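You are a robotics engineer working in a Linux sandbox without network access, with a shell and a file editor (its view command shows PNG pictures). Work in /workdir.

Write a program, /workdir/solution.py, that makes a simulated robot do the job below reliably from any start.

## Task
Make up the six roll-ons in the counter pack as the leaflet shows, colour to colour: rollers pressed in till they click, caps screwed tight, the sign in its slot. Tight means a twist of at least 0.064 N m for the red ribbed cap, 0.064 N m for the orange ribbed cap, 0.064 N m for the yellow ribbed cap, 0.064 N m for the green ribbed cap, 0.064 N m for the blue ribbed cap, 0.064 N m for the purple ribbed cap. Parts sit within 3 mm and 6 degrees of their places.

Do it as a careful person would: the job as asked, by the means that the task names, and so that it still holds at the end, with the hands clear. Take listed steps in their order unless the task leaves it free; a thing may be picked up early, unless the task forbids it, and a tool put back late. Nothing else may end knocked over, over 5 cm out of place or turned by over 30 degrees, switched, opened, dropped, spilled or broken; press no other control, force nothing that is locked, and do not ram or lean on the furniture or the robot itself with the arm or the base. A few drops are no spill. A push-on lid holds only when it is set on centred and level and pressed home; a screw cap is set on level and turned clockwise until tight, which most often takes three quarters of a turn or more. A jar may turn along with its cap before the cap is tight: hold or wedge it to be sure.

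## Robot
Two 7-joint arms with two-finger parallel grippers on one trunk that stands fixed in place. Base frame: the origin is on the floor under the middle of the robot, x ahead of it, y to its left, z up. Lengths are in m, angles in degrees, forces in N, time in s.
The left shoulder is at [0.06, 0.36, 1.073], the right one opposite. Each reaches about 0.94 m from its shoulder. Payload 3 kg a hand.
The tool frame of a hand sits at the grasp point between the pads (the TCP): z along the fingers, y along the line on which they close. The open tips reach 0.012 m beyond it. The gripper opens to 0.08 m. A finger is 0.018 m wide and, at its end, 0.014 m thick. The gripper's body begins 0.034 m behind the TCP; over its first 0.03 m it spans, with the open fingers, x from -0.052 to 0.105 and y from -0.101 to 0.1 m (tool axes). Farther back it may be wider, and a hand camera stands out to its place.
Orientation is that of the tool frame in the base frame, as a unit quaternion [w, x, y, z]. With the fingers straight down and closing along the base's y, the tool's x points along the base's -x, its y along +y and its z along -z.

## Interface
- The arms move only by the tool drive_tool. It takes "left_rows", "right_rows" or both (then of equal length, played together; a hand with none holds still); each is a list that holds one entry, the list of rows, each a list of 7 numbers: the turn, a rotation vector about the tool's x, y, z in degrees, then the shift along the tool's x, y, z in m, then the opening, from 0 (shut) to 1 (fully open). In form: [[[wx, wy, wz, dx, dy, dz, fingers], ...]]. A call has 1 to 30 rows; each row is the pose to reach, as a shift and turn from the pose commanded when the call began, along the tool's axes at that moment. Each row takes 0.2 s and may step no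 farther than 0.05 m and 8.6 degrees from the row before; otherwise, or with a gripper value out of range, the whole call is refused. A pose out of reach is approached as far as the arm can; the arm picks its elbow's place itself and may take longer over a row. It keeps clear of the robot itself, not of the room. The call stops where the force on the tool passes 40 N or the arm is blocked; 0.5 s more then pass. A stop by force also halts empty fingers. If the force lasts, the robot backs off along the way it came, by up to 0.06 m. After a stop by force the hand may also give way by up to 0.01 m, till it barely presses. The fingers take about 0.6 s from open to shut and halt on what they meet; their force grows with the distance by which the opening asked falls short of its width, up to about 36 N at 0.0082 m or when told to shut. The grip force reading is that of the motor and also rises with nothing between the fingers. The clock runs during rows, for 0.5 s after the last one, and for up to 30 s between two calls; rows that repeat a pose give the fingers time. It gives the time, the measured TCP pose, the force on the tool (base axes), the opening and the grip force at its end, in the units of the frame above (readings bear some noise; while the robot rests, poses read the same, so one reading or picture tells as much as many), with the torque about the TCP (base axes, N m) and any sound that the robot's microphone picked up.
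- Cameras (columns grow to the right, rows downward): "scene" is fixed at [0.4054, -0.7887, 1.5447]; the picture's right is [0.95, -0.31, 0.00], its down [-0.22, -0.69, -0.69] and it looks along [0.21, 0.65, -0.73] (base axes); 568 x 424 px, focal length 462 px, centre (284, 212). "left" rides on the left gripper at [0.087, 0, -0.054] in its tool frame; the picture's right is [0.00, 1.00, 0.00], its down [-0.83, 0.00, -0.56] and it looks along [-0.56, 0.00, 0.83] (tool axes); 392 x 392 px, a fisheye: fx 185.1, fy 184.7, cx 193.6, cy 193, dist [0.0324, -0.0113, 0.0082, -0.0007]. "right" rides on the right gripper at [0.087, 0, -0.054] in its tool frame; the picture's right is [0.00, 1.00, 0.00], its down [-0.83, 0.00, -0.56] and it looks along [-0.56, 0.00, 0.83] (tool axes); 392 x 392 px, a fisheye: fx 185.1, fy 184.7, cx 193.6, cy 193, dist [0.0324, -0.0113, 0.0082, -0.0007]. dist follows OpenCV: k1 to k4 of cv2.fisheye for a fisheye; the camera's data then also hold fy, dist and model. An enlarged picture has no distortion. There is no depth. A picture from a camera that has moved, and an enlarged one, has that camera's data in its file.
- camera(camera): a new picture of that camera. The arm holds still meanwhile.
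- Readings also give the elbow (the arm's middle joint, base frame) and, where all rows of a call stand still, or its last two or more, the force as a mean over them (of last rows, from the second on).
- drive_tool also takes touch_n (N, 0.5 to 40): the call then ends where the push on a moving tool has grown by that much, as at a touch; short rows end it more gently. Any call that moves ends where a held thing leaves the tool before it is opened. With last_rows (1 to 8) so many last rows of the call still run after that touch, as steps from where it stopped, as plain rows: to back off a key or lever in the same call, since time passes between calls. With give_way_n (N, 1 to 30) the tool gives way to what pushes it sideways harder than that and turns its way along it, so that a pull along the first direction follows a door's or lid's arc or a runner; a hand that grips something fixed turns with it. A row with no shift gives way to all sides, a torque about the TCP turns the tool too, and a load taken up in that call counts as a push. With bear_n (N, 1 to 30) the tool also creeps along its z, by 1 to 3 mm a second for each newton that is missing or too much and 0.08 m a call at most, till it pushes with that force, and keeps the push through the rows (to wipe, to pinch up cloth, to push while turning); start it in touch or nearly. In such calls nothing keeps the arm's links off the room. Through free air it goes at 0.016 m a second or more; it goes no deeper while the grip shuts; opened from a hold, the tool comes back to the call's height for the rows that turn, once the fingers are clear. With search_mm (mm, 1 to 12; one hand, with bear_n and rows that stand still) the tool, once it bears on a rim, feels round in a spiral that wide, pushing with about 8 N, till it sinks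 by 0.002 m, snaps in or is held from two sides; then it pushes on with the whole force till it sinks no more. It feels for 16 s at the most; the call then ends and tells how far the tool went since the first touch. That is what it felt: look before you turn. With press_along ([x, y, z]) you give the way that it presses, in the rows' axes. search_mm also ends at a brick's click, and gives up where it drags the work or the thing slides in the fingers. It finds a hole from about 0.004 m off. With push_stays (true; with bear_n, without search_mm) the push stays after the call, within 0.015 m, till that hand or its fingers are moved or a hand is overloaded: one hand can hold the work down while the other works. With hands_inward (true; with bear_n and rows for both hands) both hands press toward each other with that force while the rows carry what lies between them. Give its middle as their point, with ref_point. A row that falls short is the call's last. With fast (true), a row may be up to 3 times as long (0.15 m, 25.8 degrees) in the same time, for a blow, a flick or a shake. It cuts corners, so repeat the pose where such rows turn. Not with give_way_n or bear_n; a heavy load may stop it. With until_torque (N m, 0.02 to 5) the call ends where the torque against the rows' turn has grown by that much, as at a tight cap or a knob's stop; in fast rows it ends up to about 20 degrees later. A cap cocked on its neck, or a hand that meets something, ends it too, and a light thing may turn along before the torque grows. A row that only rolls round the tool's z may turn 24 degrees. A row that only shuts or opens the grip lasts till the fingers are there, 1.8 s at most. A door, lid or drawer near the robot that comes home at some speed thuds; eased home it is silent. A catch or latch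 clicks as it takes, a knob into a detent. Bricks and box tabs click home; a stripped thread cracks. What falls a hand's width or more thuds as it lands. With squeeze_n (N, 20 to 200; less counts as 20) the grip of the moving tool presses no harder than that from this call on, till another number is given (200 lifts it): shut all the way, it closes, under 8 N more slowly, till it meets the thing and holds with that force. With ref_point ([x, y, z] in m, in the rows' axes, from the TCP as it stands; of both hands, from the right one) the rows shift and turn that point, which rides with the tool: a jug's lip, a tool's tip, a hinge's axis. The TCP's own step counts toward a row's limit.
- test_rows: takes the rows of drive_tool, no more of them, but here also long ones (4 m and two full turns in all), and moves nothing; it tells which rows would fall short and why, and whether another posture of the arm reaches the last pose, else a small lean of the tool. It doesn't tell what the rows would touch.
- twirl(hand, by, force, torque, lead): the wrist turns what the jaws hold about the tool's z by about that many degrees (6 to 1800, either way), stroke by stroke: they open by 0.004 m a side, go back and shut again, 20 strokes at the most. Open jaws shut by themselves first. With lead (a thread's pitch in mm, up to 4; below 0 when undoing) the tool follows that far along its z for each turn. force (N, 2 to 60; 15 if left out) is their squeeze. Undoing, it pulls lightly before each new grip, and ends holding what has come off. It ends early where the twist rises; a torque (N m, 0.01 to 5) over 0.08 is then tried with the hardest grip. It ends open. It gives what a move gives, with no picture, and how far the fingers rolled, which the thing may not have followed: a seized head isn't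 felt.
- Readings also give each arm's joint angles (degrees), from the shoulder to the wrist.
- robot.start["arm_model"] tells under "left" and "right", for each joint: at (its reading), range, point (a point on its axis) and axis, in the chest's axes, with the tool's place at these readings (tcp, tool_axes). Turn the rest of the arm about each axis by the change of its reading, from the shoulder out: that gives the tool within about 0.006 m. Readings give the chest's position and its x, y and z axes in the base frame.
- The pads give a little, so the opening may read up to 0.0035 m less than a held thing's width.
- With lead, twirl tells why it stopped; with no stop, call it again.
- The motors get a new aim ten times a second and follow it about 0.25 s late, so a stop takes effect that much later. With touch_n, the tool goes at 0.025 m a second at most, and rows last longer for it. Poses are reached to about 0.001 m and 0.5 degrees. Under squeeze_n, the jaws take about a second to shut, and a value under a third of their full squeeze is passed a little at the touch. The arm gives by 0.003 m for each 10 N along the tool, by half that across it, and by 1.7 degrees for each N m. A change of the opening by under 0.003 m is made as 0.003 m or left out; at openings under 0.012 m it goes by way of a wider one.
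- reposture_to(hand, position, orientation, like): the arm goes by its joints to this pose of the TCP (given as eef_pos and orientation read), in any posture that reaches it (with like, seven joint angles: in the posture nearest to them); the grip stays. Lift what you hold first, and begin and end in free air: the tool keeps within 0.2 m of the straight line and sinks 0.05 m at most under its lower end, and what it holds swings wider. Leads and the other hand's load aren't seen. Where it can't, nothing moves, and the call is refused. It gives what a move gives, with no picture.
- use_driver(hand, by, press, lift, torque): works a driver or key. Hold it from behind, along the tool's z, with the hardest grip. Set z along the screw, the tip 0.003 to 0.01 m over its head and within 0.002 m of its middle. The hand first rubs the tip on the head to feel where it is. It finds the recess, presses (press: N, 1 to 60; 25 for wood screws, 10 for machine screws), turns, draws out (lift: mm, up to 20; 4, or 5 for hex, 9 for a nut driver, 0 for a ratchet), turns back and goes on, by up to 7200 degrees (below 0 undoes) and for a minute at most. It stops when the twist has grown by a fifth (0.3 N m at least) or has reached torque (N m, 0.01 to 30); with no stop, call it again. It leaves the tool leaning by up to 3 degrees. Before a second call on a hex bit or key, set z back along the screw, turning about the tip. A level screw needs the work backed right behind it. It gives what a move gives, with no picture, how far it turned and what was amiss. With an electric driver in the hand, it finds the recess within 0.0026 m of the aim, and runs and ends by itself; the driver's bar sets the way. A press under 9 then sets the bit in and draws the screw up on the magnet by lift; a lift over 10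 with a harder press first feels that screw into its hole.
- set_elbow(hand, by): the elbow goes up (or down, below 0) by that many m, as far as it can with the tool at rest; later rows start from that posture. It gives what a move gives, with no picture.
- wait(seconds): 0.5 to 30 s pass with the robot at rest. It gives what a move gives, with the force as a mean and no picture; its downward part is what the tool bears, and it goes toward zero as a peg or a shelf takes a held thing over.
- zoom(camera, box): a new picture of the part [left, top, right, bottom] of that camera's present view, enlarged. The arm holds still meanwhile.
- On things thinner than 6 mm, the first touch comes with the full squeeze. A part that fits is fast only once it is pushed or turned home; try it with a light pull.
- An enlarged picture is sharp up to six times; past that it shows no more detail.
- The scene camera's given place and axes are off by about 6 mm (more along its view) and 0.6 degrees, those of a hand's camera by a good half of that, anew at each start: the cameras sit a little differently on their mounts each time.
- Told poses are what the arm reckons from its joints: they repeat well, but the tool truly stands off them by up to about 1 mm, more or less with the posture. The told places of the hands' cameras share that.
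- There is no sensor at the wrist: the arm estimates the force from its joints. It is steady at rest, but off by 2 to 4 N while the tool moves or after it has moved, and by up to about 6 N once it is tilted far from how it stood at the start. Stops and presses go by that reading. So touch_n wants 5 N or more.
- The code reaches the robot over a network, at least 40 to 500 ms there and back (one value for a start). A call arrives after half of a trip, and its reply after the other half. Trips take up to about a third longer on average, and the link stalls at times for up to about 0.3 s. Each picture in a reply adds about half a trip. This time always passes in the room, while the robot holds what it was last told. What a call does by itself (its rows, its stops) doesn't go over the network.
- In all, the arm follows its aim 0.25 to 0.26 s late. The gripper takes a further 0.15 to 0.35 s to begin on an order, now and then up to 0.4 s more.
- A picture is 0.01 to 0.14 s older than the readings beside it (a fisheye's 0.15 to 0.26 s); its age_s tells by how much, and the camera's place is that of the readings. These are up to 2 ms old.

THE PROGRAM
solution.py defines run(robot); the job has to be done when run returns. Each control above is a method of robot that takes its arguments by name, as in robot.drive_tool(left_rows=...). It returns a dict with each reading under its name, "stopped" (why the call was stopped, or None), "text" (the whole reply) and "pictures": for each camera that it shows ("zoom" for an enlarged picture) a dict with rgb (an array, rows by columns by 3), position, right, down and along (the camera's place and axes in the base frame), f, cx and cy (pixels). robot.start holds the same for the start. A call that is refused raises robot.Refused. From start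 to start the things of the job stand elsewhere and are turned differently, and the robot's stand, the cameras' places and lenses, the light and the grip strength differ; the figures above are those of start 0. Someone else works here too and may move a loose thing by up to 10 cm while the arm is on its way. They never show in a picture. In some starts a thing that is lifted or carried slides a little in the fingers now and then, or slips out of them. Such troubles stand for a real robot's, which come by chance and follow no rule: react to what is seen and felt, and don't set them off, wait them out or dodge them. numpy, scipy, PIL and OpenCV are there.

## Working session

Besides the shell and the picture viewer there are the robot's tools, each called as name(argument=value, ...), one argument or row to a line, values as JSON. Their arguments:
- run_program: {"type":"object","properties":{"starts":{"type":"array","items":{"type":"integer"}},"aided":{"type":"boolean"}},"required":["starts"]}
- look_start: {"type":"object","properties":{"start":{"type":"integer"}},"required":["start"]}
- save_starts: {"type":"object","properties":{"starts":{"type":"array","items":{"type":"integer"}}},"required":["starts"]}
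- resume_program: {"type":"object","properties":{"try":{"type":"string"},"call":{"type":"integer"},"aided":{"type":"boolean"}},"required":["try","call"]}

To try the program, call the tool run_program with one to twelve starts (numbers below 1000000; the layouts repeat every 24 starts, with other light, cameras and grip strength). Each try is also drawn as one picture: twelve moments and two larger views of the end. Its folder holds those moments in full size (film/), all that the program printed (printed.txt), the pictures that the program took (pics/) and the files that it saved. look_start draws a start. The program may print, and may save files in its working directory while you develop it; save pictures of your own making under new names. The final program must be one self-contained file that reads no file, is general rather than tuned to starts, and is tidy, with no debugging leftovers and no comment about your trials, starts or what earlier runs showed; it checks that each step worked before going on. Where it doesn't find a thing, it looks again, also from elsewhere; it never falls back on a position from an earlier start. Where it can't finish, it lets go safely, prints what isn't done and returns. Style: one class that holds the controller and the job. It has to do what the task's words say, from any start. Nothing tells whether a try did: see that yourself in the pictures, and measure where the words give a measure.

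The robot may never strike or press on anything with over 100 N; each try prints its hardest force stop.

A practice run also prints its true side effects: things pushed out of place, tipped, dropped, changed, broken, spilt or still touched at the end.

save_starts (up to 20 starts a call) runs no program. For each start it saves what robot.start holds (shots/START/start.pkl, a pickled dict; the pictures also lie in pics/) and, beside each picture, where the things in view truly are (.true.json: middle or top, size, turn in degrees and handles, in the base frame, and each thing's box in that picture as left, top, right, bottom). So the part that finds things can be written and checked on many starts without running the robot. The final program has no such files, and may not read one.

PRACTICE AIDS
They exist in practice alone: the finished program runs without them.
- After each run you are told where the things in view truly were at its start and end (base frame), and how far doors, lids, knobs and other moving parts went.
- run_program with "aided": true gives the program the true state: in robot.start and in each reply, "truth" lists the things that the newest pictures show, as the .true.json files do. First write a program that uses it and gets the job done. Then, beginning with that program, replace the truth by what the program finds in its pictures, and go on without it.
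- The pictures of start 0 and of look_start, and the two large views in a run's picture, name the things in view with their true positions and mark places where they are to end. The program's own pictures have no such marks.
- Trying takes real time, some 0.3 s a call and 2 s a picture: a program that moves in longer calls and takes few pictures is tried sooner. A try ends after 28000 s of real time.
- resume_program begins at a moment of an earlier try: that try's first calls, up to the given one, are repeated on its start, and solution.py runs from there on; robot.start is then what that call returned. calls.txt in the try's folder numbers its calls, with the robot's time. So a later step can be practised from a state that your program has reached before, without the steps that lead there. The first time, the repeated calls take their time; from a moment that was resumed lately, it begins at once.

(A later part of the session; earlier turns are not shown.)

```bash
cd /workdir && sed -n 1,270p src/3_plan.py
```

```text
def shoulder(hand):
    return SHOULDER * [1, SIDE[hand], 1]


def reach(hand, points):
    """Level distance of points from the shoulder."""
    return np.linalg.norm((points - shoulder(hand))[..., :2], axis=-1)


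def wrist(hand, pose):
    fingers = pose.axes[:, 2]
    back = pose.place - WRIST_BEHIND * fingers
    inward = shoulder(hand) - back
    return back + WRIST_ASIDE * unit(inward - (inward @ fingers) * fingers)


def heading(vector):
    return np.degrees(np.arctan2(vector[1], vector[0]))


def wrapped(degrees):
    return (degrees + 180) % 360 - 180


def easy_yaw(hand, pose):
    """The tool's yaw at which the last joint stands in the middle of its range."""
    return heading(pose.place - shoulder(hand)) - 45 * SIDE[hand]


def attitude(hand, pose):
    """The tool's lean (a rotation vector) and its yaw, counted so that the wrist can turn from one to another."""
    (xx, xy, x), (yx, yy, y), (_, _, z) = pose.axes
    lean = np.array([y, -x, 0]) * np.arctan2(np.hypot(x, y), -z) / (np.hypot(x, y) + 1e-12)
    middle = easy_yaw(hand, pose)
    return lean, middle + wrapped(heading([yy - xx, -xy - yx]) - middle)


def ease(hand, pose):
    """How easily the arm takes a pose: 1 with room to spare, below 0 if it cannot."""
    spare = ARM_LENGTH - np.linalg.norm(wrist(hand, pose) - shoulder(hand))
    if spare < 0:
        return -1
    twist = abs(attitude(hand, pose)[1] - easy_yaw(hand, pose))
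    return min(spare / 0.04, (WRIST_RANGE - twist) / 30, 1)


def shifted(pose, shift):
    return Record(place=pose.place + shift, axes=pose.axes)


def at_least(pose, height):
    return shifted(pose, max(height - pose.place[2], 0) * UP)


def box_skin(middle, half, step):
    points = lattice(*[np.linspace(-size, size, 2 + int(2 * size / step)) for size in half])
    return middle + points[(abs(points) > np.array(half) - 1e-6).any(1)]


def seated(pack, kind, hole):
    """A part as it sits in the finished pack."""
    centre = placed(pack, HOLES[hole]) + (SEAT[kind] - PACK_TOP) * UP
    return Record(kind=kind, colour=None if kind == "plug" else hole, centre=centre, axis=UP)


def tray_skin(tray, hand):
    rims = [border(*(TRAY_HALF - inset), 4 * MM) + height * UP
            for inset, height in ((0, TRAY_RIM), (4 * MM, TRAY_RIM), (0, TRAY_FLOOR - 2 * MM))]
    fittings = [box_skin([x, 0, (top + TRAY_FLOOR) / 2], [half_x, half_y, (top - TRAY_FLOOR) / 2], 6 * MM)
                for x, half_x, half_y, top in FITTINGS[hand]]
    return placed(tray, np.vstack(rims + fittings))


def obstacles(room, *left_out):
    """Points on everything that stands on the table or beside it, but for the things left out."""
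    slope = np.array([[np.cos(np.radians(LEAFLET_SLOPE)), 0, np.sin(np.radians(LEAFLET_SLOPE))], [0, 1, 0]])
    sheet = lattice(np.arange(0, 0.33, 0.012), np.linspace(-LEAFLET_HALF, LEAFLET_HALF, 36)) @ slope
    side_table = lattice(np.arange(room.front, 1.05, 0.02), room.sides[1:], np.arange(0.76, 0.91, 0.02))
    things = [(room.leaflet, placed(room.leaflet, sheet)), (room.sides, side_table)]
    things += [(tray, tray_skin(tray, hand)) for hand, tray in room.trays.items()]
    things += [(room.pack, placed(room.pack, box_skin(-PACK_HALF[2] * UP, PACK_HALF, 7 * MM)))]
    things += [(room.pack, skin(seated(room.pack, kind, hole))[::2]) for kind, hole in room.done]
    things += [(part, skin(part)[::2]) for part in room.parts]
    if room.sign:
        things.append((room.sign, placed(room.sign, box_skin(0, SIGN_HALF, 6 * MM))))
    return np.vstack([points for thing, points in things if not any(thing is other for other in left_out)])


def box_distance(points, half):
    beyond = abs(points) - half
    return np.linalg.norm(np.maximum(beyond, 0), axis=-1) + np.minimum(beyond.max(-1), 0)


def floor_under(room, points):
    on_tray = [(abs(local(tray, points))[..., :2] < TRAY_HALF).all(-1) for tray in room.trays.values()]
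    return np.where(np.any(on_tray, 0), TRAY_FLOOR, TABLE)


def headroom(room, pose, width):
    """Height of the hand's lowest corner above the table or tray beneath it."""
    corners = placed(pose, hand_corners(width))
    return (corners[..., 2] - floor_under(room, corners)).min()


def clearance(hand, pose, width, points, hollow=False):
    """Distance of the hand and its wrist from the nearest of the points, up to 3 cm.

    Unless it is hollow, the hand includes the space between its fingers.
    """
    middles, halves, axes = hand_boxes(width)
    near = local(pose, points)
    near = near[(abs(near - [0.025, 0, -0.1]) < [0.115, 0.135, 0.145]).all(1)]
    from_hand = box_distance((near - middles[:, None]) @ axes, halves[:, None]).min(initial=0.03)
    from_gap = np.inf if hollow else box_distance(near + 0.011 * UP, [0.009, width / 2, 0.023]).min(initial=0.03)
    return min(from_hand, from_gap, np.linalg.norm(points - wrist(hand, pose), axis=1).min() - WRIST_RADIUS)


def in_hand(pose, part):
    """The part in the tool's frame, as the closing fingers centre and align it."""
    axis = part.axis @ pose.axes
    axis = unit(axis * ([0, 1, 0] if abs(axis[1]) > 0.7 else [1, 0, 1]))
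    return Record(kind=part.kind, colour=part.colour, centre=local(pose, part.centre) * [1, 0, 1], axis=axis)


def in_room(pose, held):
    return Record(kind=held.kind, colour=held.colour, centre=placed(pose, held.centre), axis=pose.axes @ held.axis)


def load_points(pose, held):
    """Points on what a hand holds."""
    if held is None:
        return np.zeros((0, 3))
    return placed(pose, placed(held, box_skin(0, SIGN_HALF, 0.015)) if held.kind == "sign" else skin(held)[::6])


def upright_pitch(held):
    """The tool's pitch at which a held part stands upright."""
    return np.degrees(np.arctan2(-held.axis[0], -held.axis[2]))


def carrying(held, axes, centre):
    """The tool's pose, with these axes, that brings a held part's middle to a place."""
    return Record(place=centre - axes @ held.centre, axes=axes)


def grasp_aims(part, ways):
    """(way, merit, axes, point between the pads) of the ways to take a part, whatever is around it.

    "direct" holds it from above, ready to go in; "hand over" holds its lower end crosswise
    for the other hand to take; "fetch" is any hold that will move it to a better place.
    """
    lean, along = np.degrees(np.arccos(np.clip(part.axis[2], -1, 1))), heading(part.axis)
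    if "direct" in ways and lean < 40:
        tilt = turn("z", along) @ turn("y", lean) @ turn("z", -along)
        for yaw, pitch in lattice(range(0, 360, 15), (0, -12, 12, -24, 24) if part.kind == "bottle" else [0]):
            for rise in GRIP_ABOVE[part.kind]:
                yield "direct", -abs(pitch) / 15, tilt @ tool_axes(along + yaw, pitch), part.centre + rise * part.axis
    if "hand over" in ways and 40 <= lean < 140:
        for roll in (0, -10, 10):
            point = part.centre - GRIP_BELOW[part.kind] * part.axis
            yield "hand over", -abs(roll) / 15, tool_axes(along, 90 - lean, roll), point
    if "fetch" in ways:
        middle = part.centre + (2 * MM if part.kind == "plug" else 0) * part.axis
        pitches = range(-50, 21, 10) if lean < 150 else (-50, -40, 20)  # What stands on its head is to be laid down.
        for yaw, pitch, roll in lattice(range(0, 360, 15), pitches, (0, -12, 12)):
            axes = tool_axes(along + yaw, pitch, roll)
            skew = np.degrees(np.arcsin(min(abs(axes[:, 1] @ part.axis), 1)))
            merit = -abs(pitch) / 30 - abs(roll) / 15 - min(skew, 105 - skew) / 15
            if part.kind == "bottle" and skew < 70:
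                for offset in (0, -16, 16) + (-22, -28, 27) * int(skew < 20):
                    yield "fetch", merit - skew / 15 - (offset / 20) ** 2, axes, middle + offset * MM * part.axis
            else:
                for aside in (0, -5, 5):
                    yield "fetch", merit - abs(aside) / 8, axes, middle + aside * MM * unit(axes[:, 0] * (1 - UP))


def discredit(point, axes, failures):
    """How much speaks against a grasp, given the poses of those that failed."""
    return sum(0.7 + 2.5 * np.exp(-(np.linalg.norm(pose.axes - axes) / 0.7) ** 2)
               for pose in failures if np.linalg.norm(pose.place - point) < 0.025)


def grasps(hand, part, room, ways):
    """The grasps of a part that the hand can make in these ways, best first."""
    if reach(hand, part.centre) > 0.91:
        return []
    points, own = obstacles(room, part), skin(part)[::2]
    points = points[np.linalg.norm(points - part.centre, axis=1) < 0.35]
    aims = [(way, merit - discredit(point, axes, room.failures), ease(hand, Record(place=point, axes=axes)), axes, point)
            for way, merit, axes, point in grasp_aims(part, ways)]
    found = []
    for way, merit, comfort, axes, point in sorted(aims, key=lambda aim: -aim[1] - aim[2]):
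        if comfort < 0.1 or (len(found) > 5 and merit + comfort < found[5].merit):
            continue
        span = 2 * abs((own - point) @ axes[:, 1]).max()
        for gap, rise in np.array([(6, 0), (3.5, 0), (3.5, 2.5), (3.5, 4.5)]) * MM:
            pose, width = Record(place=point, axes=axes), min(span + 2 * gap, FULL_OPENING)
            raised = max(2 * MM - headroom(room, pose, width), 0) + rise
            pose = shifted(pose, raised * UP)
            if local(pose, point)[2] > 9.6 * MM or clearance(hand, pose, width, own, hollow=True) < MM:
                continue
            room_left = min(clearance(hand, pose, width, points), 6 * MM)
            if room_left > 1.5 * MM:
                penalty = (6 * MM - room_left) / (1.5 * MM) + (gap < 6 * MM) / 2 + rise / (5 * MM)
                found.append(Record(hand=hand, way=way, part=part, pose=pose, width=width,
                                    held=in_hand(pose, part), merit=merit + comfort - penalty))
                found.sort(key=lambda grasp: -grasp.merit)
            if room_left == 6 * MM or room_left < -4 * MM:
                break
    return found


def settings(hand, held, centre, pitch, room, points, width):
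    """The poses, best first, from which the hand can set a held part at a place with this pitch."""
    found = []
    for yaw in range(0, 360, 10):
        pose = carrying(held, tool_axes(yaw, pitch), centre)
        merit = ease(hand, pose)
        if merit > 0.2 and headroom(room, pose, width) > MM:
            room_left = clearance(hand, pose, width, points)
            if room_left > 2 * MM:
                found.append((merit + min(room_left, 0.012) / 0.006, pose))
    return [pose for _, pose in sorted(found, key=lambda entry: -entry[0])]


def setting(hand, held, hole, room):
    """The hand's pose with a held part seated in a hole of the pack, or None if it cannot be."""
    goal, width = seated(room.pack, held.kind, hole), 2 * SHAPES[held.kind].radius + 8 * MM
    points = obstacles(altered(room, done=[entry for entry in room.done if entry[1] != hole]))
    return next(iter(settings(hand, held, goal.centre, upright_pitch(held), room, points, width)), None)


def taken_over(part):
    """How a part sits in the hand that took it from the other."""
    centre = GRIP_ABOVE[part.kind][0] * UP
    return Record(kind=part.kind, colour=part.colour, centre=centre, axis=-UP)


def best_grasp(part, hole, room, fetch=True):
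    """The best way to get a part into a hole or, failing that, to a better place."""
    options = []
    for hand in SIDE:
        found = grasps(hand, part, room, ["direct"])[:12]
        if setting(OTHER[hand], taken_over(part), hole, room):
            options += grasps(hand, part, room, ["hand over"])[:1]
        options += [next((grasp for grasp in found if setting(hand, grasp.held, hole, room)), None)]
    options = [grasp for grasp in options if grasp]
    if fetch and all(grasp.merit < -1.5 for grasp in options):
        options += [grasp for hand in SIDE for grasp in grasps(hand, part, room, ["fetch"])[:1]]
    return max(options, key=lambda grasp: grasp.merit - 2 * (grasp.way == "fetch"), default=None)


def sign_setting(held, pack, along, across, depth, slant):
    """The hand's pose with the sign's leading corner so deep in the slot.

    The sign is slanted in its plane about the point where its leading side passes the slot's mouth;
    along counts toward that end of the slot.
    """
    tilt = turn("y", held.end * slant)
    pivot = SLOT + [held.end * (SIGN_HALF[0] + along), across, 0]
    middle = pivot + tilt @ [-held.end * SIGN_HALF[0], 0, SIGN_HALF[2] - depth]
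    axes = pack.axes @ tilt @ held.axes.T
    return Record(place=placed(pack, middle) - axes @ held.place, axes=axes)


def straightened(sign):
    """The sign stood upright about its foot, where its holder has play to both sides."""
    return Record(place=sign.place + (SIGN_HALF[2] - 0.007) * (UP - sign.axes[:, 2]),
```

```bash
cd /workdir && sed -n 271,520p src/3_plan.py
```

```text
                  axes=turn("z", heading(sign.axes[:, 0])))


def sign_grasp(room):
    """The left hand's best hold on the top of the sign, near one end, from which it also reaches the slot."""
    options, points = [], obstacles(room, room.sign)
    for yaw, end, facing in lattice((0, 180), (1, -1), (1, -1)):
        pose, home = (Record(place=placed(sign, np.array([0.03 * end, 0, SIGN_HALF[2] - 0.014])),
                             axes=sign.axes @ tool_axes(yaw)) for sign in (room.sign, straightened(room.sign)))
        held = Record(kind="sign", colour=None, place=local(pose, room.sign.place), end=end * facing,
                      axes=pose.axes.T @ room.sign.axes @ np.diag([facing, facing, 1]), pose=pose, home=home)
        stations = [pose] + [sign_setting(held, room.pack, 0, 0, 0, slant) for slant in (0, SIGN_SLANT)]
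        merit = min(ease("left", station) for station in stations)
        if merit > 0.15 and clearance("left", pose, 0.016, points) > 4 * MM:
            options.append((merit + facing, held))
    return max(options, key=lambda option: option[0], default=(0, None))[1]


def resting_pitches(held):
    """The tool's pitches at which a held part, once let go, stands upright or comes to lie."""
    if abs(held.axis[1]) > 0.5:
        return [0]
    pitches = []
    for offset, tolerance in ((0, 0), (90, 35), (-90, 35)):
        wanted = wrapped(upright_pitch(held) + offset)
        pitch = np.clip(wanted, -50, 28)
        if abs(pitch - wanted) <= tolerance:
            pitches.append(pitch)
    return sorted(pitches, key=abs) or [0]


def resting_places(hand, held, hole, start, room):
    """Poses, likeliest first, from which a held part can be left in the open, ready to be taken for its hole."""
    points, pitches, width = obstacles(room), resting_pitches(held), 2 * abs(skin(held)[:, 1]).max() + 0.012
    stands = (tool_axes(0, pitches[0]) @ held.axis)[2] > 0.9
    takers = [side if stands else OTHER[side] for side in SIDE if setting(side, taken_over(held), hole, room)]
    spots = lattice(np.arange(room.front + 0.05, 0.8, 0.02), np.arange(-0.5, 0.55, 0.02), [TABLE])
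    spots[:, 2] = floor_under(room, spots)
    space = KDTree(points[:, :2]).query(spots[:, :2])[0] - SHAPES[held.kind].half
    away = np.maximum(reach(hand, spots), np.min([reach(side, spots) for side in takers or [hand]], 0))
    cost = (np.linalg.norm(spots - start, axis=1) + 10 * np.maximum(0.035 - space, 0) + 9 * (space < 0.004)
            + 12 * np.maximum(away - 0.75, 0) + 8 * np.maximum(room.front + 0.07 - spots[:, 0], 0))
    for _ in range(16):
        spot = spots[cost.argmin()]
        cost[np.linalg.norm(spots - spot, axis=1) < 0.035] += 0.3
        for pitch in pitches:
            down = -tool_axes(0, pitch)[2]
            height = max((skin(held) @ down).max(), (hand_corners(width) @ down).max() + 1.5 * MM) - held.centre @ down
            yield from settings(hand, held, spot + height * UP, pitch, room, points, width)[::2]


def is_free(pose, half, shift, points):
    """Whether a level thing can slide by a shift without closing in on any of the points."""
    points = local(pose, points[points[:, 2] < PACK_TOP])[:, :2]
    needed = np.minimum(box_distance(points, half) - MM, 0.012)
    steps = (shift @ pose.axes)[:2] * np.linspace(0, 1, 15)[1:, None, None]
    return (box_distance(points - steps, half) > needed).all()


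def crowding(room, holes):
    """By how much something tall stands within the sweep of a hand that turns a cap over one of these holes."""
    points = obstacles(room)
    tall = points[(points[:, 2] > 0.845) & (points[:, 2] < 0.95), :2]
    return np.maximum(HAND_SWEEP - KDTree(tall).query(holes[..., :2])[0], 0).max(-1)


def work_spots(pack):
    return placed(pack, np.vstack([HOLES, SLOT]))


def is_handy(room, shift, limit):
    """Whether the pack, after a shift, is within a reach of the left hand and leaves room to turn the caps."""
    spots = work_spots(room.pack) + shift
    return reach("left", spots).max() < limit and crowding(room, spots[:6]) < 0.008


def can_slide(room, shift, points):
    """Whether the pack can slide by a shift, and stays on the table."""
    corners = placed(room.pack, lattice((-1, 1), (-1, 1), [0]) * PACK_HALF)
    stays = shift[0] >= 0 or corners[:, 0].min() + shift[0] > room.front + 0.005
    return stays and is_free(room.pack, PACK_HALF[:2], shift, points)


def pack_shift(room):
    """The short, free slide after which the left hand reaches all of the pack, and the right hand most of it."""
    shifts = lattice(np.arange(-24, 7), np.arange(-20, 21), [0]) / 100
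    spots = work_spots(room.pack) + shifts[:, None]
    far = {hand: np.maximum(reach(hand, spots) - EASY_REACH, 0) for hand in SIDE}
    cost = (np.linalg.norm(shifts, axis=1) + 30 * far["left"].max(1) + 3 * far["right"][:, :6].max(1)
            + 20 * crowding(room, spots[:, :6]))
    points = obstacles(room, room.pack)
    return next(shift for shift in shifts[np.argsort(cost)] if can_slide(room, shift, points))


def pack_dodges(room):
    """The holds and shifts that take the pack a little aside and leave it handy."""
    points = obstacles(room, room.pack)
    for shift in np.vstack([0.025 * circle(8), 0.05 * circle(8)]):
        if is_handy(room, shift, UPRIGHT_REACH) and can_slide(room, shift, points):
            hold = pack_hold(room, shift)
            if hold:
                yield hold, shift


def riders(room, side):
    """What stands on a tray."""
    things = [(part, part.centre) for part in room.parts] + ([(room.sign, room.sign.place)] if room.sign else [])
    return [thing for thing, place in things if (abs(local(room.trays[side], place))[:2] < TRAY_HALF).all()]


def after_slide(room, side, shift):
    """The room as it will be once a tray has slid, and its parts in their old order."""
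    moved = riders(room, side)
    parts = [altered(part, centre=part.centre + shift * any(part is other for other in moved)) for part in room.parts]
    sign = shifted(room.sign, shift) if side == "left" and room.sign else room.sign
    trays = {**room.trays, side: shifted(room.trays[side], shift)}
    return altered(room, parts=parts, sign=sign, trays=trays)


def tray_shifts(room, side):
    """Slides of a tray that a hand can make: toward the robot, to either side, and away."""
    tray, holes = room.trays[side], placed(room.pack, HOLES)
    points = obstacles(room, tray, *riders(room, side))

    def is_feasible(shift):
        return (tray.place[0] + shift[0] > room.front + 0.07 and is_free(tray, TRAY_HALF, shift, points)
                and crowding(after_slide(room, side, shift), holes) <= crowding(room, holes)
                and tray_hold(room, side, shift) is not None)

    toward = lattice((-0.09, -0.07, -0.05), (0, 0.03, -0.03))
    for choices in (toward, [(0, 0.04)], [(0, -0.04)], [(0.04, 0)], [(0, 0.12), (0, 0.08)], [(0, -0.12), (0, -0.08)]):
        yield from islice(filter(is_feasible, (tray.axes @ [x, y, 0] for x, y in choices)), 1)


def best_hold(holds, shift, points, fixed):
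    """Of (cost, pose, width) the best in which a hand can take hold of a thing and follow it through a slide."""
    options = [(min(ease(hand, pose), ease(hand, shifted(pose, shift))), cost, hand, pose, width)
               for hand in SIDE for cost, pose, width in holds]
    for comfort, _, hand, pose, width in sorted(options, key=lambda option: option[1] - option[0]):
        if comfort > 0.2 and clearance(hand, pose, width, points, hollow=True) > 3.5 * MM and all(
                clearance(hand, shifted(pose, share * shift), width, fixed) > 4 * MM for share in (0.5, 1)):
            return Record(hand=hand, pose=pose, width=width)


def tray_hold(room, side, shift):
    """A grip across one of a tray's racks."""
    tray, holds = room.trays[side], []
    for x, half_x, half_y, top in FITTINGS[side][:2]:
        for y, yaw, pitch in lattice(np.linspace(-1, 1, 15) * (half_y - 0.012), (90, -90), (0, -15)):
            place = placed(tray, np.array([x, y, max(top - 0.002, TRAY_FLOOR + 0.015) - pitch * 1e-4]))
            pose = Record(place=place, axes=tray.axes @ tool_axes(yaw, pitch))
            holds.append((8 * abs(y) - pitch / 15, pose, 2 * half_x + 0.012))
    return best_hold(holds, shift, obstacles(room), obstacles(room, tray, *riders(room, side)))


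def pack_hold(room, shift):
    """A grip on a bottle in the pack or, while that is empty, both open fingertips just above its top."""
    spots = [(0, -0.011, 90), (0, 0.037, 90), (-0.031, -0.005, 0), (0.031, -0.005, 0),
             (-0.04, -0.011, 90), (0.04, -0.011, 90), (-0.084, 0, 0), (0.084, 0, 0)]
    height, width = 0.019, PRESS_WIDTH
    if room.done:
        spots = [(*HOLES[hole, :2], yaw) for kind, hole in room.done if kind == "bottle" for yaw in range(0, 180, 30)]
        height, width = 0.031, 0.033
    holds = [(5 * np.hypot(x, y) + abs(pitch) / 15,
              Record(place=placed(room.pack, np.array([x, y, height])),
                     axes=room.pack.axes @ tool_axes(yaw + way, pitch)), width)
             for x, y, yaw in spots for way, pitch in lattice((0, 180), (0, -15, 15, -30))]
    return best_hold(holds, shift, obstacles(room), obstacles(room, room.pack))


def unhidden(eye, points, parts):
    """Which points no part hides from the eye."""
    rays = points[:, None] + np.arange(0, 0.1, 0.004)[:, None] * unit(eye - points)[:, None]
    return np.all([part_distance(part, rays).min(1) > 1.5 * MM for part in parts] + [np.ones(len(points))], 0)


def camera_pose(eye, point):
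    """The tool's pose at which its camera looks from the eye straight at a point."""
    ray = unit(point - eye)
    axes = tool_axes(heading(ray), np.degrees(np.arccos(-ray[2])) - CAMERA_TILT)
    return Record(place=eye - axes @ CAMERA_PLACE, axes=axes)


def viewpoints(hand, point, distances, tilts, points):
    """Poses in free air from which the hand's camera looks at a point."""
    for yaw, tilt in lattice(range(0, 360, 20), tilts):
        for distance in distances:
            back = turn("z", yaw) @ turn("y", -tilt) @ UP
            pose = camera_pose(point + distance * back, point)
            if ease(hand, pose) > 0.25 and pose.place[2] > 0.85 and clearance(hand, pose, 0.08, points) > 0.02:
                yield Record(pose=pose, eye=point + distance * back, back=back, yaw=yaw, tilt=tilt)
                break


def spread_out(views, count):
    """So many of the views, as unlike in yaw and tilt as they can be."""
    marks = np.array([np.r_[unit(view.back[:2]), view.tilt / 45] for view in views])
    chosen = [0]
    for _ in range(count - 1):
        chosen.append(np.linalg.norm(marks[:, None] - marks[chosen], axis=-1).min(1).argmax())
    return [views[index] for index in chosen]


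def view_pair(hand, part, room, grasp):
    """Two clear views of a part from well apart; one shows an end of it, the last is near the grasp."""
    views = list(viewpoints(hand, part.centre, (0.24, 0.3), (15, 30, 45), obstacles(room)))
    others = [other for other in room.parts if 0 < np.linalg.norm(other.centre - part.centre) < 0.12]
    others += [seated(room.pack, *entry) for entry in room.done if entry[0] == "bottle"]
    marks = skin(part)[::10]
    for view in views:
        clear = unhidden(view.eye, marks, others)
        if room.sign:
            clear &= ~behind_sign(view.eye, marks, room.sign)
        to_top = marks + (view.eye - marks) * np.maximum(PACK_TOP - marks[:, 2:], 0) / (view.eye[2] - marks[:, 2:])
        clear &= box_distance(local(room.pack, to_top)[:, :2], PACK_HALF[:2]) > 2 * MM
        view.merit = 6 * clear.mean() - abs(attitude(hand, view.pose)[1] - attitude(hand, grasp)[1]) / 600
        view.end_on = min(abs(view.back @ part.axis), 0.6) * (part.kind == "cap")

    def merit(pair):
        first, last = pair
        apart = min(np.linalg.norm(first.back - last.back), 0.8)
        return first.merit + 1.5 * last.merit + 3 * apart + 3 * max(first.end_on, last.end_on)

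    return [view.pose for view in max(permutations(views, 2), key=merit, default=[])]


def meeting(room):
    """The poses of both hands for a hand-over, each leaning 45 degrees, low and away from the pack and the edge."""
    points = obstacles(room)
    spots = lattice(np.arange(room.front + 0.08, 0.8, 0.02), np.arange(-0.24, 0.25, 0.02), np.arange(0.82, 0.95, 0.02))
    off_pack = box_distance(local(room.pack, spots)[:, :2], PACK_HALF[:2])
    cost = (spots[:, 2] + 2 * np.maximum(0.04 - off_pack, 0) + 0.3 * np.maximum(0.1 - off_pack, 0)
            + 0.4 * np.maximum(room.front + 0.18 - spots[:, 0], 0) + 0.05 * abs(spots[:, 1]))
    for spot in spots[np.argsort(cost)]:
        poses = {hand: Record(place=spot, axes=tool_axes(-90 * side, 45)) for hand, side in SIDE.items()}
        sweep = [(hand, shifted(pose, [0, SIDE[hand] * back, 0])) for hand, pose in poses.items()
                 for back in (0, 0.03, 0.06, 0.09)]
        if all(ease(hand, pose) > 0.3 and clearance(hand, pose, 0.04, points) > 0.02 for hand, pose in sweep):
            return poses


def route(hand, start, goal, step):
    """The poses on the straight way to a goal, the wrist turning the way that its range allows."""
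    (lean, yaw), (last_lean, last_yaw) = attitude(hand, start), attitude(hand, goal)
    degrees = abs(last_yaw - yaw) + 1.1 * np.degrees(np.linalg.norm(last_lean - lean))
    count = int(max(np.linalg.norm(goal.place - start.place) / step, degrees / 8.2)) + 1
    return [Record(place=start.place + share * (goal.place - start.place),
                   axes=Rotation.from_rotvec(lean + share * (last_lean - lean)).as_matrix()
                   @ tool_axes(yaw + share * (last_yaw - yaw)))
            for share in np.arange(1, count + 1) / count]
```

```bash
cd /workdir && sed -n 1,390p src/4_job.py
```

```text
class Job:
    """The controller and the job. A step that has not worked raises RuntimeError, and run() recovers."""

    def __init__(self, robot):
        self.robot, self.readings = robot, dict(robot.start)
        self.lens = {hand: robot.start["pictures"][hand] for hand in SIDE}
        self.aim = {hand: self.pose(hand) for hand in SIDE}
        self.width = dict.fromkeys(SIDE, FULL_OPENING)
        self.held = dict.fromkeys(SIDE)
        self.mount = {hand: np.zeros(6) for hand in SIDE}
        self.white = {hand: np.full(3, 190.0) for hand in SIDE}
        self.calibrated_at, self.room = None, None
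        self.failures = []  # The poses of the grasps that have failed.
        self.tray_homes = {}  # Where the trays stood that were slid aside.
        self.done, self.fast = [], []  # (kind, hole) of the parts put in, and of those known to be home
        self.sign_in = False
        self.steps_left = 120

    # Moving

    def pose(self, hand):
        w, x, y, z = self.readings[f"{hand}_orientation"]
        return Record(place=np.array(self.readings[f"{hand}_eef_pos"]),
                      axes=Rotation.from_quat([x, y, z, w]).as_matrix())

    def opening(self, hand):
        return self.readings[f"{hand}_opening"]

    def drive(self, hand, poses, **options):
        """Plays poses as rows. Returns the reply to the last call."""
        for first in range(0, len(poses), 30):
            start, chunk = self.aim[hand], poses[first:first + 30]
            rows = [[*Rotation.from_matrix(start.axes.T @ pose.axes).as_rotvec(degrees=True),
                     *local(start, pose.place), self.width[hand] / FULL_OPENING] for pose in chunk]
            reply = self.robot.drive_tool(**{f"{hand}_rows": [np.round(rows, 6).tolist()]}, **options)
            self.readings.update(reply)
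            astray = reply["stopped"] or "out of reach" in reply["text"]
            self.aim[hand] = self.pose(hand) if astray or "bear_n" in options else chunk[-1]
            if astray:
                break
        for side, held in self.held.items():
            if held and self.opening(side) < held.grip / 2:
                self.held[side] = None
                raise RuntimeError(f"the {held.kind} slipped out of the fingers")
        return reply

    def go(self, hand, goal, step=0.04, linger=0):
        """Moves straight through free air; with linger, stays that many rows for the arm to come to rest."""
        reply = self.drive(hand, route(hand, self.aim[hand], goal, step) + [goal] * linger)
        if linger:
            self.aim[hand] = self.pose(hand)
        if reply["stopped"] or np.linalg.norm(self.pose(hand).place - goal.place) > 0.02:
            raise RuntimeError(f"the {hand} hand did not get there ({reply['stopped'] or 'out of reach'})")

    def arrive(self, hand, goal, step=0.02):
        """Moves, comes to rest and takes out what error is left."""
        for _ in range(3):
            self.go(hand, goal, step, linger=6)
            pose = self.pose(hand)
            error, twist = np.linalg.norm(pose.place - goal.place), abs(pose.axes - goal.axes).max()
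            if error < 0.25 * MM and twist < 0.004:
                return
        if error > 2 * MM:
            raise RuntimeError(f"the {hand} hand did not settle")

    def touch(self, hand, goal, force=7, step=3 * MM):
        """Moves slowly until something is felt. Returns how far short of the goal the hand is."""
        self.drive(hand, route(hand, self.aim[hand], goal, step), touch_n=force)
        return np.linalg.norm(self.pose(hand).place - goal.place)

    def bear(self, hand, force, still, poses=(), **options):
        """Presses along the fingers, at rest for some rows and then through the poses, and eases off again.

        Returns the reply to the press.
        """
        reply = self.drive(hand, [self.aim[hand]] * still + list(poses), bear_n=force, **options)
        if not reply["stopped"]:
            fingers = self.aim[hand].axes[:, 2]
            push = min(-fingers @ self.readings[f"{hand}_force"], force)
            self.drive(hand, [shifted(self.aim[hand], -GIVE * max(push, 0) * fingers)] * 5)
            self.aim[hand] = self.pose(hand)
        return reply

    def grip(self, hand, width):
        self.width[hand] = min(width, FULL_OPENING)
        self.drive(hand, [self.aim[hand]])
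        return self.opening(hand)

    def rise(self, hand, height):
        if height > self.aim[hand].place[2] + MM:
            self.go(hand, at_least(self.aim[hand], height), 0.025)

    def cruise_height(self, hand, goal):
        """The least height that the hand must keep for it and its load to clear everything on the way."""
        start, held, points = self.aim[hand], self.held[hand], obstacles(self.room)
        tree = KDTree(points)

        def is_clear(pose):
            if headroom(self.room, pose, FULL_OPENING) < 0.02 or clearance(hand, pose, FULL_OPENING, points) < 0.015:
                return False
            load = load_points(pose, held)
            return not len(load) or (load[:, 2].min() > TRAY_RIM + 0.012 and tree.query(load)[0].min() > 0.012)

        for height in np.arange(0.785, 1.05, 0.015):
            first, last = at_least(start, height), at_least(goal, height)
            if all(map(is_clear, [first] + route(hand, first, last, 0.02))):
                break
        return height

    def travel(self, hand, goal, width=None, linger=0):
        """Goes up, across and down to a goal, and sets the opening on the way."""
        height = self.cruise_height(hand, goal)
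        self.rise(hand, height)
        self.width[hand] = self.width[hand] if width is None else width
        if height > goal.place[2]:
            self.go(hand, at_least(goal, height))
        self.go(hand, goal, 0.025 if height > goal.place[2] else 0.04, linger)

    def park(self, hand):
        """Takes an empty hand off the table and gives its arm the usual posture."""
        goal = Record(place=PARK * [1, SIDE[hand], 1], axes=tool_axes(-45 * SIDE[hand]))
        if np.linalg.norm(self.aim[hand].place - goal.place) > 0.03:
            self.rise(hand, 0.97)
            self.drive(hand, route(hand, self.aim[hand], goal, 0.048))
        if self.wound_up(hand, 25) or np.linalg.norm(self.aim[hand].place - goal.place) > 0.03:
            x, y, z, w = Rotation.from_matrix(goal.axes).as_quat()
            self.readings.update(self.robot.reposture_to(hand=hand, position=goal.place.tolist(),
                                                         orientation=[w, x, y, z], like=PARK_JOINTS))
            self.aim[hand] = self.pose(hand)

    def wound_up(self, hand, degrees):
        """Whether the upper arm has turned that far about itself."""
        return abs(self.readings[f"{hand}_joint angles"][2]) > degrees

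    def take_turn(self, hand):
        """Clears the table of the other arm."""
        self.park(OTHER[hand])
        if self.wound_up(hand, 70) and not self.held[hand]:
            self.park(hand)

    # Looking

    def look(self, hand, point, half):
        """An enlarged picture of what lies within half a width of a point."""
        tool, lens = self.pose(hand), self.lens[hand]
        ray = (local(tool, point) - CAMERA_PLACE) @ CAMERA_AXES
        aside = np.hypot(*ray[:2]) + 1e-9
        middle = [lens["cx"], lens["cy"]] + lens["f"] * np.arctan2(aside, ray[2]) * ray[:2] / aside
        span = lens["f"] * half / np.linalg.norm(ray)
        box = np.clip(np.r_[middle - span, middle + span], 0, len(lens["rgb"]))
        picture = self.robot.zoom(camera=hand, box=np.rint(box).astype(int).tolist())["pictures"]["zoom"]
        axes = Rotation.from_matrix(np.column_stack([picture[name] for name in ("right", "down", "along")])).as_matrix()
        shot = Record(hand=hand, rgb=np.asarray(picture["rgb"]), told_eye=np.array(picture["position"]), told_axes=axes,
                      f=picture["f"], centre=np.array([picture["cx"], picture["cy"]]), tool=tool,
                      scale=picture["f"] / np.linalg.norm(ray), width=self.opening(hand))
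        develop(shot, self.mount[hand], self.white[hand])
        return shot

    def in_pack(self):
        return [seated(self.room.pack, kind, hole) for kind, hole in self.done]

    def survey(self):
        """Looks over the whole table with both hands and finds everything on it."""
        shots, eyes = [], SURVEY_EYES + np.random.default_rng(self.steps_left).uniform(-0.015, 0.015, (4, 3))
        for hand, side in SIDE.items():
            self.take_turn(hand)
            self.rise(hand, 1.0)
            self.width[hand] = FULL_OPENING
            for eye in eyes:
                self.go(hand, camera_pose(eye * [1, side, 1], SURVEY_AIM * [1, side, 1]), linger=8)
                shots += [self.look(hand, tile * [1, side, 1], 0.145) for tile in SURVEY_TILES]
        pack = find_pack(shots)
        if pack is None:
            raise RuntimeError("the pack was not found")
        if self.calibrated_at is None or (not self.done and np.linalg.norm(pack.place - self.calibrated_at) > 0.02):
            pack = self.calibrate(pack, shots)
        room, near = find_furniture(shots), showing(shots, pack.place)
        room.done, room.failures, room.pack = self.done, self.failures, pack
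        for _ in range(2):
            room.pack = fit_pack(room.pack, near, [seated(room.pack, *entry) for entry in self.done])[0]
        upright = slotted_sign(room.pack) if self.sign_in else upright_sign(room.trays["left"])
        room.sign = find_sign(showing(shots, upright.place), upright)
        for hole in range(6):
            if not is_capped(near, room, hole):
                self.forget("cap", hole)
        wanted = [(kind, None if kind == "plug" else hole) for kind in SHAPES for hole in range(6)
                  if (kind, hole) not in self.done]
        room.parts = find_loose(shots, room, wanted)
        self.room = room

    def forget(self, kind, hole):
        """Notes that a part is not in its place, nor anything above it."""
        for entries in (self.done, self.fast):
            entries[:] = [entry for entry in entries if entry[1] != hole or SEAT[entry[0]] < SEAT[kind]]

    def calibrate(self, pack, survey):
        """Finds each camera's white and its true place on the hand from views of the pack."""
        room = find_furniture(survey)
        room.pack, room.done, room.parts = pack, [], []
        room.sign = upright_sign(room.trays["left"])
        self.room = room
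        for hand in ("right", "left"):
            self.take_turn(hand)
            views = list(viewpoints(hand, pack.place, (0.18, 0.22, 0.27, 0.33), (10, 34, 55), obstacles(room)))
            shots = []
            for view in sorted(spread_out(views, 8), key=lambda view: attitude(hand, view.pose)[1]):
                self.travel(hand, view.pose, linger=8)
                shots.append(self.look(hand, pack.place, 0.11))
            blank = placed(pack, lattice([-0.031, 0.031], [-0.04, -0.01, 0.02], [0]))
            tones = np.vstack([lookup(shot, shot.rgb.astype(float), blank, np.nan) for shot in shots])
            self.white[hand] = np.nanmedian(tones, 0) / CREAM
            afar = [shot for shot in survey if shot.hand == hand]
            for shot in shots + afar:
                develop(shot, self.mount[hand], self.white[hand])
            pack, mount, quality = fit_pack(pack, shots + showing(afar, pack.place), [], self.mount[hand])
            if np.sort(quality[:len(shots)])[1] < 0.5:
                raise RuntimeError("the views of the pack disagree")
            self.mount[hand] = mount
            for shot in afar:
                develop(shot, mount, self.white[hand])
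        self.calibrated_at = pack.place
        return level_pose(*pack.place[:2], pack.yaw, PACK_TOP)

    def sight_pack(self, hand, above):
        """Goes to a pose above the pack and corrects the pack's pose. Returns whether it is much the same."""
        self.travel(hand, above, linger=8)
        held, old = self.held[hand], self.room.pack
        hiding = self.in_pack() + ([in_room(self.pose(hand), held)] if held and held.kind != "sign" else [])
        pack, _, quality = fit_pack(old, [self.look(hand, old.place, 0.11)], hiding)
        if quality[0] < 0.5:
            pack = self.seek_pack(hand)
        self.room.pack = pack
        return np.linalg.norm(ring_rims(pack) - ring_rims(old), axis=-1).max() < 0.012

    def seek_pack(self, hand):
        """Finds the pack from higher up, somewhere near where it was."""
        place, shots = self.room.pack.place, []
        views = viewpoints(hand, place, (0.3, 0.36), (15, 30), obstacles(self.room))
        views = sorted(views, key=lambda view: abs(attitude(hand, view.pose)[1] - attitude(hand, self.aim[hand])[1]))
        for view in views[:8:7]:
            self.rise(hand, view.pose.place[2])
            self.go(hand, view.pose, linger=8)
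            shots.append(self.look(hand, place, 0.18))
        pack = find_pack(shots)
        if pack is not None:
            for _ in range(2):
                pack, _, quality = fit_pack(pack, shots, [seated(pack, *entry) for entry in self.done])
            if quality.max() > 0.5:
                return pack
        raise RuntimeError("the pack is not where it was")

    def hover(self, hand, pose_for):
        """Stops above the pack until it is seen where it is expected. Returns the pose for the work there."""
        for _ in range(3):
            pose = pose_for()
            if pose is None or ease(hand, pose) < 0.05:
                raise RuntimeError("the pack is out of reach")
            if self.sight_pack(hand, at_least(shifted(pose, 0.05 * UP), 0.885)):
                return pose
        raise RuntimeError("the pack keeps moving")

    def inspect(self, grasp):
        """Takes a close look at the part that is to be grasped and returns it as it is found."""
        hand, part, room, shots = grasp.hand, grasp.part, self.room, []
        self.take_turn(hand)
        for pose in view_pair(hand, part, room, grasp.pose):
            self.travel(hand, pose, FULL_OPENING, linger=8)
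            shots.append(self.look(hand, part.centre, SHAPES[part.kind].half + 0.035))
        others = [other for other in room.parts if other is not part]
        found = [fit for fit in find_parts(part.kind, part.colour, shots, room)
                 if fit.quality > 0.4 and all(part_distance(other, fit.centre) > 0 for other in others)]
        if not found:
            raise RuntimeError(f"the {part.kind} is not where it was")
        fit = max(found, key=lambda fit: fit.quality - 10 * np.linalg.norm(fit.centre - part.centre))
        if fit.kind == "plug":
            fit = refine_plug(fit, shots, room)
        room.parts = others + [fit]
        return fit

    # Handling

    def pick(self, grasp):
        """Takes a part. Returns the way that it is held: "fetch" if the grip is not the one that was meant."""
        hand, part = grasp.hand, grasp.part
        self.take_turn(hand)
        above = shifted(grasp.pose, max(skin(part)[:, 2].max() + 0.025 - grasp.pose.place[2], 0.03) * UP)
        self.travel(hand, above, grasp.width)
        self.arrive(hand, above)
        shot = self.look(hand, part.centre, SHAPES[part.kind].half + 0.015)
        marks, sign = core(part), self.room.sign
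        if in_view(shot, marks, sign).mean() > 0.6 and coverage([shot], label_of(part), marks, sign) < 0.3:
            raise RuntimeError(f"the {part.kind} has moved")
        if self.touch(hand, grasp.pose, 8) > 4 * MM:
            raise RuntimeError(f"the fingers met something beside the {part.kind}")
        self.room.parts = [other for other in self.room.parts if other is not part]
        self.close_on(hand, grasp.held, *OPENINGS[part.kind]["fetch"])
        self.rise(hand, above.place[2])
        self.leave_edge(hand)
        least, most = OPENINGS[part.kind][grasp.way]
        return grasp.way if least * MM < self.opening(hand) < most * MM else "fetch"

    def leave_edge(self, hand):
        """Takes a load away from the table's edge while it is still low, if the way is free."""
        start = self.aim[hand]
        goal = shifted(start, [self.room.front + 0.14 - start.place[0], 0, 0])
        if goal.place[0] > start.place[0] + 0.02 and ease(hand, goal) > 0.2:
            goal = at_least(goal, self.cruise_height(hand, goal))
            if goal.place[2] < start.place[2] + 0.025 and ease(hand, goal) > 0.2:
                self.travel(hand, goal)

    def attempt(self, step, grasp):
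        """Does a step of a grasp. If it fails, other grasps are preferred from then on."""
        try:
            return step(grasp)
        except RuntimeError:
            self.failures.append(grasp.pose)
            raise

    def close_on(self, hand, held, least, most):
        """Shuts the fingers on a thing and checks its width."""
        width = self.width[hand]
        opening = self.grip(hand, 0)
        if not least * MM < opening < most * MM:
            self.grip(hand, width)
            raise RuntimeError(f"the grip on the {held.kind} reads {opening / MM:.1f} mm")
        self.held[hand] = altered(held, grip=opening)

    def release(self, hand, gap=5 * MM, rock=False):
        """Opens the fingers by a gap on each side. A cap that is seen to cling to one of them is gripped anew."""
        held, self.held[hand], width = self.held[hand], None, self.opening(hand) + 2 * gap
        for tries_left in (3, 2, 1, 0):
            self.grip(hand, width)
            self.drive(hand, [self.aim[hand]] * 2 + (self.rocking(hand) if rock else []) + [self.aim[hand]] * 2)
            if not (tries_left and held and held.kind == "cap" and self.clings(hand, held, gap)):
                return
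            self.grip(hand, 0)

    def rocking(self, hand):
        """Poses that rock the open hand both ways, where there is room: that pries off a part that clings."""
        middle, width, points, poses = self.aim[hand], self.width[hand], obstacles(self.room), []
        for angle in (ROCKING, -ROCKING):
            pose = Record(place=middle.place, axes=middle.axes @ turn("x", angle))
            if min(headroom(self.room, pose, width), clearance(hand, pose, width, points, hollow=True)) > MM:
                poses += [pose, pose, pose, middle]
        return poses

    def withdraw(self, hand, height):
        """Rises from a part that was let go, and shuts the fingers to be sure that it has not come along."""
        down = self.aim[hand]
        for _ in range(4):
            self.rise(hand, height)
            if self.grip(hand, 0) < 3 * MM:
                return
            self.touch(hand, down)
            self.release(hand, rock=True)
        raise RuntimeError("a part clings to a finger")

    def clings(self, hand, held, gap):
        """Whether a part has followed one of the fingers as they opened."""
        pose = self.pose(hand)
        part = in_room(pose, held)
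        places = core(part) + np.array([0, -gap, gap])[:, None, None] * pose.axes[:, 1]
        free, *aside = coverage([self.look(hand, part.centre, 0.03)], label_of(part), places, None)
        return max(aside) > free + 0.03

    def hand_over(self, giver):
        """The other hand takes the held part by its top."""
        taker, held, poses = OTHER[giver], self.held[giver], meeting(self.room)
        aside = {hand: np.array([0, 0.11 * side, 0]) for hand, side in SIDE.items()}
        self.travel(giver, shifted(poses[giver], aside[giver]))
        self.travel(taker, shifted(poses[taker], aside[taker]), 2 * SHAPES[held.kind].radius + 0.012)
        self.arrive(giver, poses[giver], 0.03)
        taken = taken_over(held)
        goal = carrying(taken, poses[taker].axes, placed(self.pose(giver), held.centre))
        ready = shifted(goal, -0.035 * goal.axes[:, 2])
        try:
            self.arrive(taker, ready, 0.03)
            if self.touch(taker, goal) > 4 * MM:
                raise RuntimeError("the hands met")
            self.close_on(taker, taken, *OPENINGS[held.kind]["direct"])
            self.release(giver)
        finally:
            leaving = giver if self.held[taker] else taker
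            back = shifted(self.aim[leaving], -0.05 * self.aim[leaving].axes[:, 2])
            self.go(leaving, back, 0.015)
            self.go(leaving, shifted(back, aside[leaving]))
            self.park(leaving)
        return taker
```

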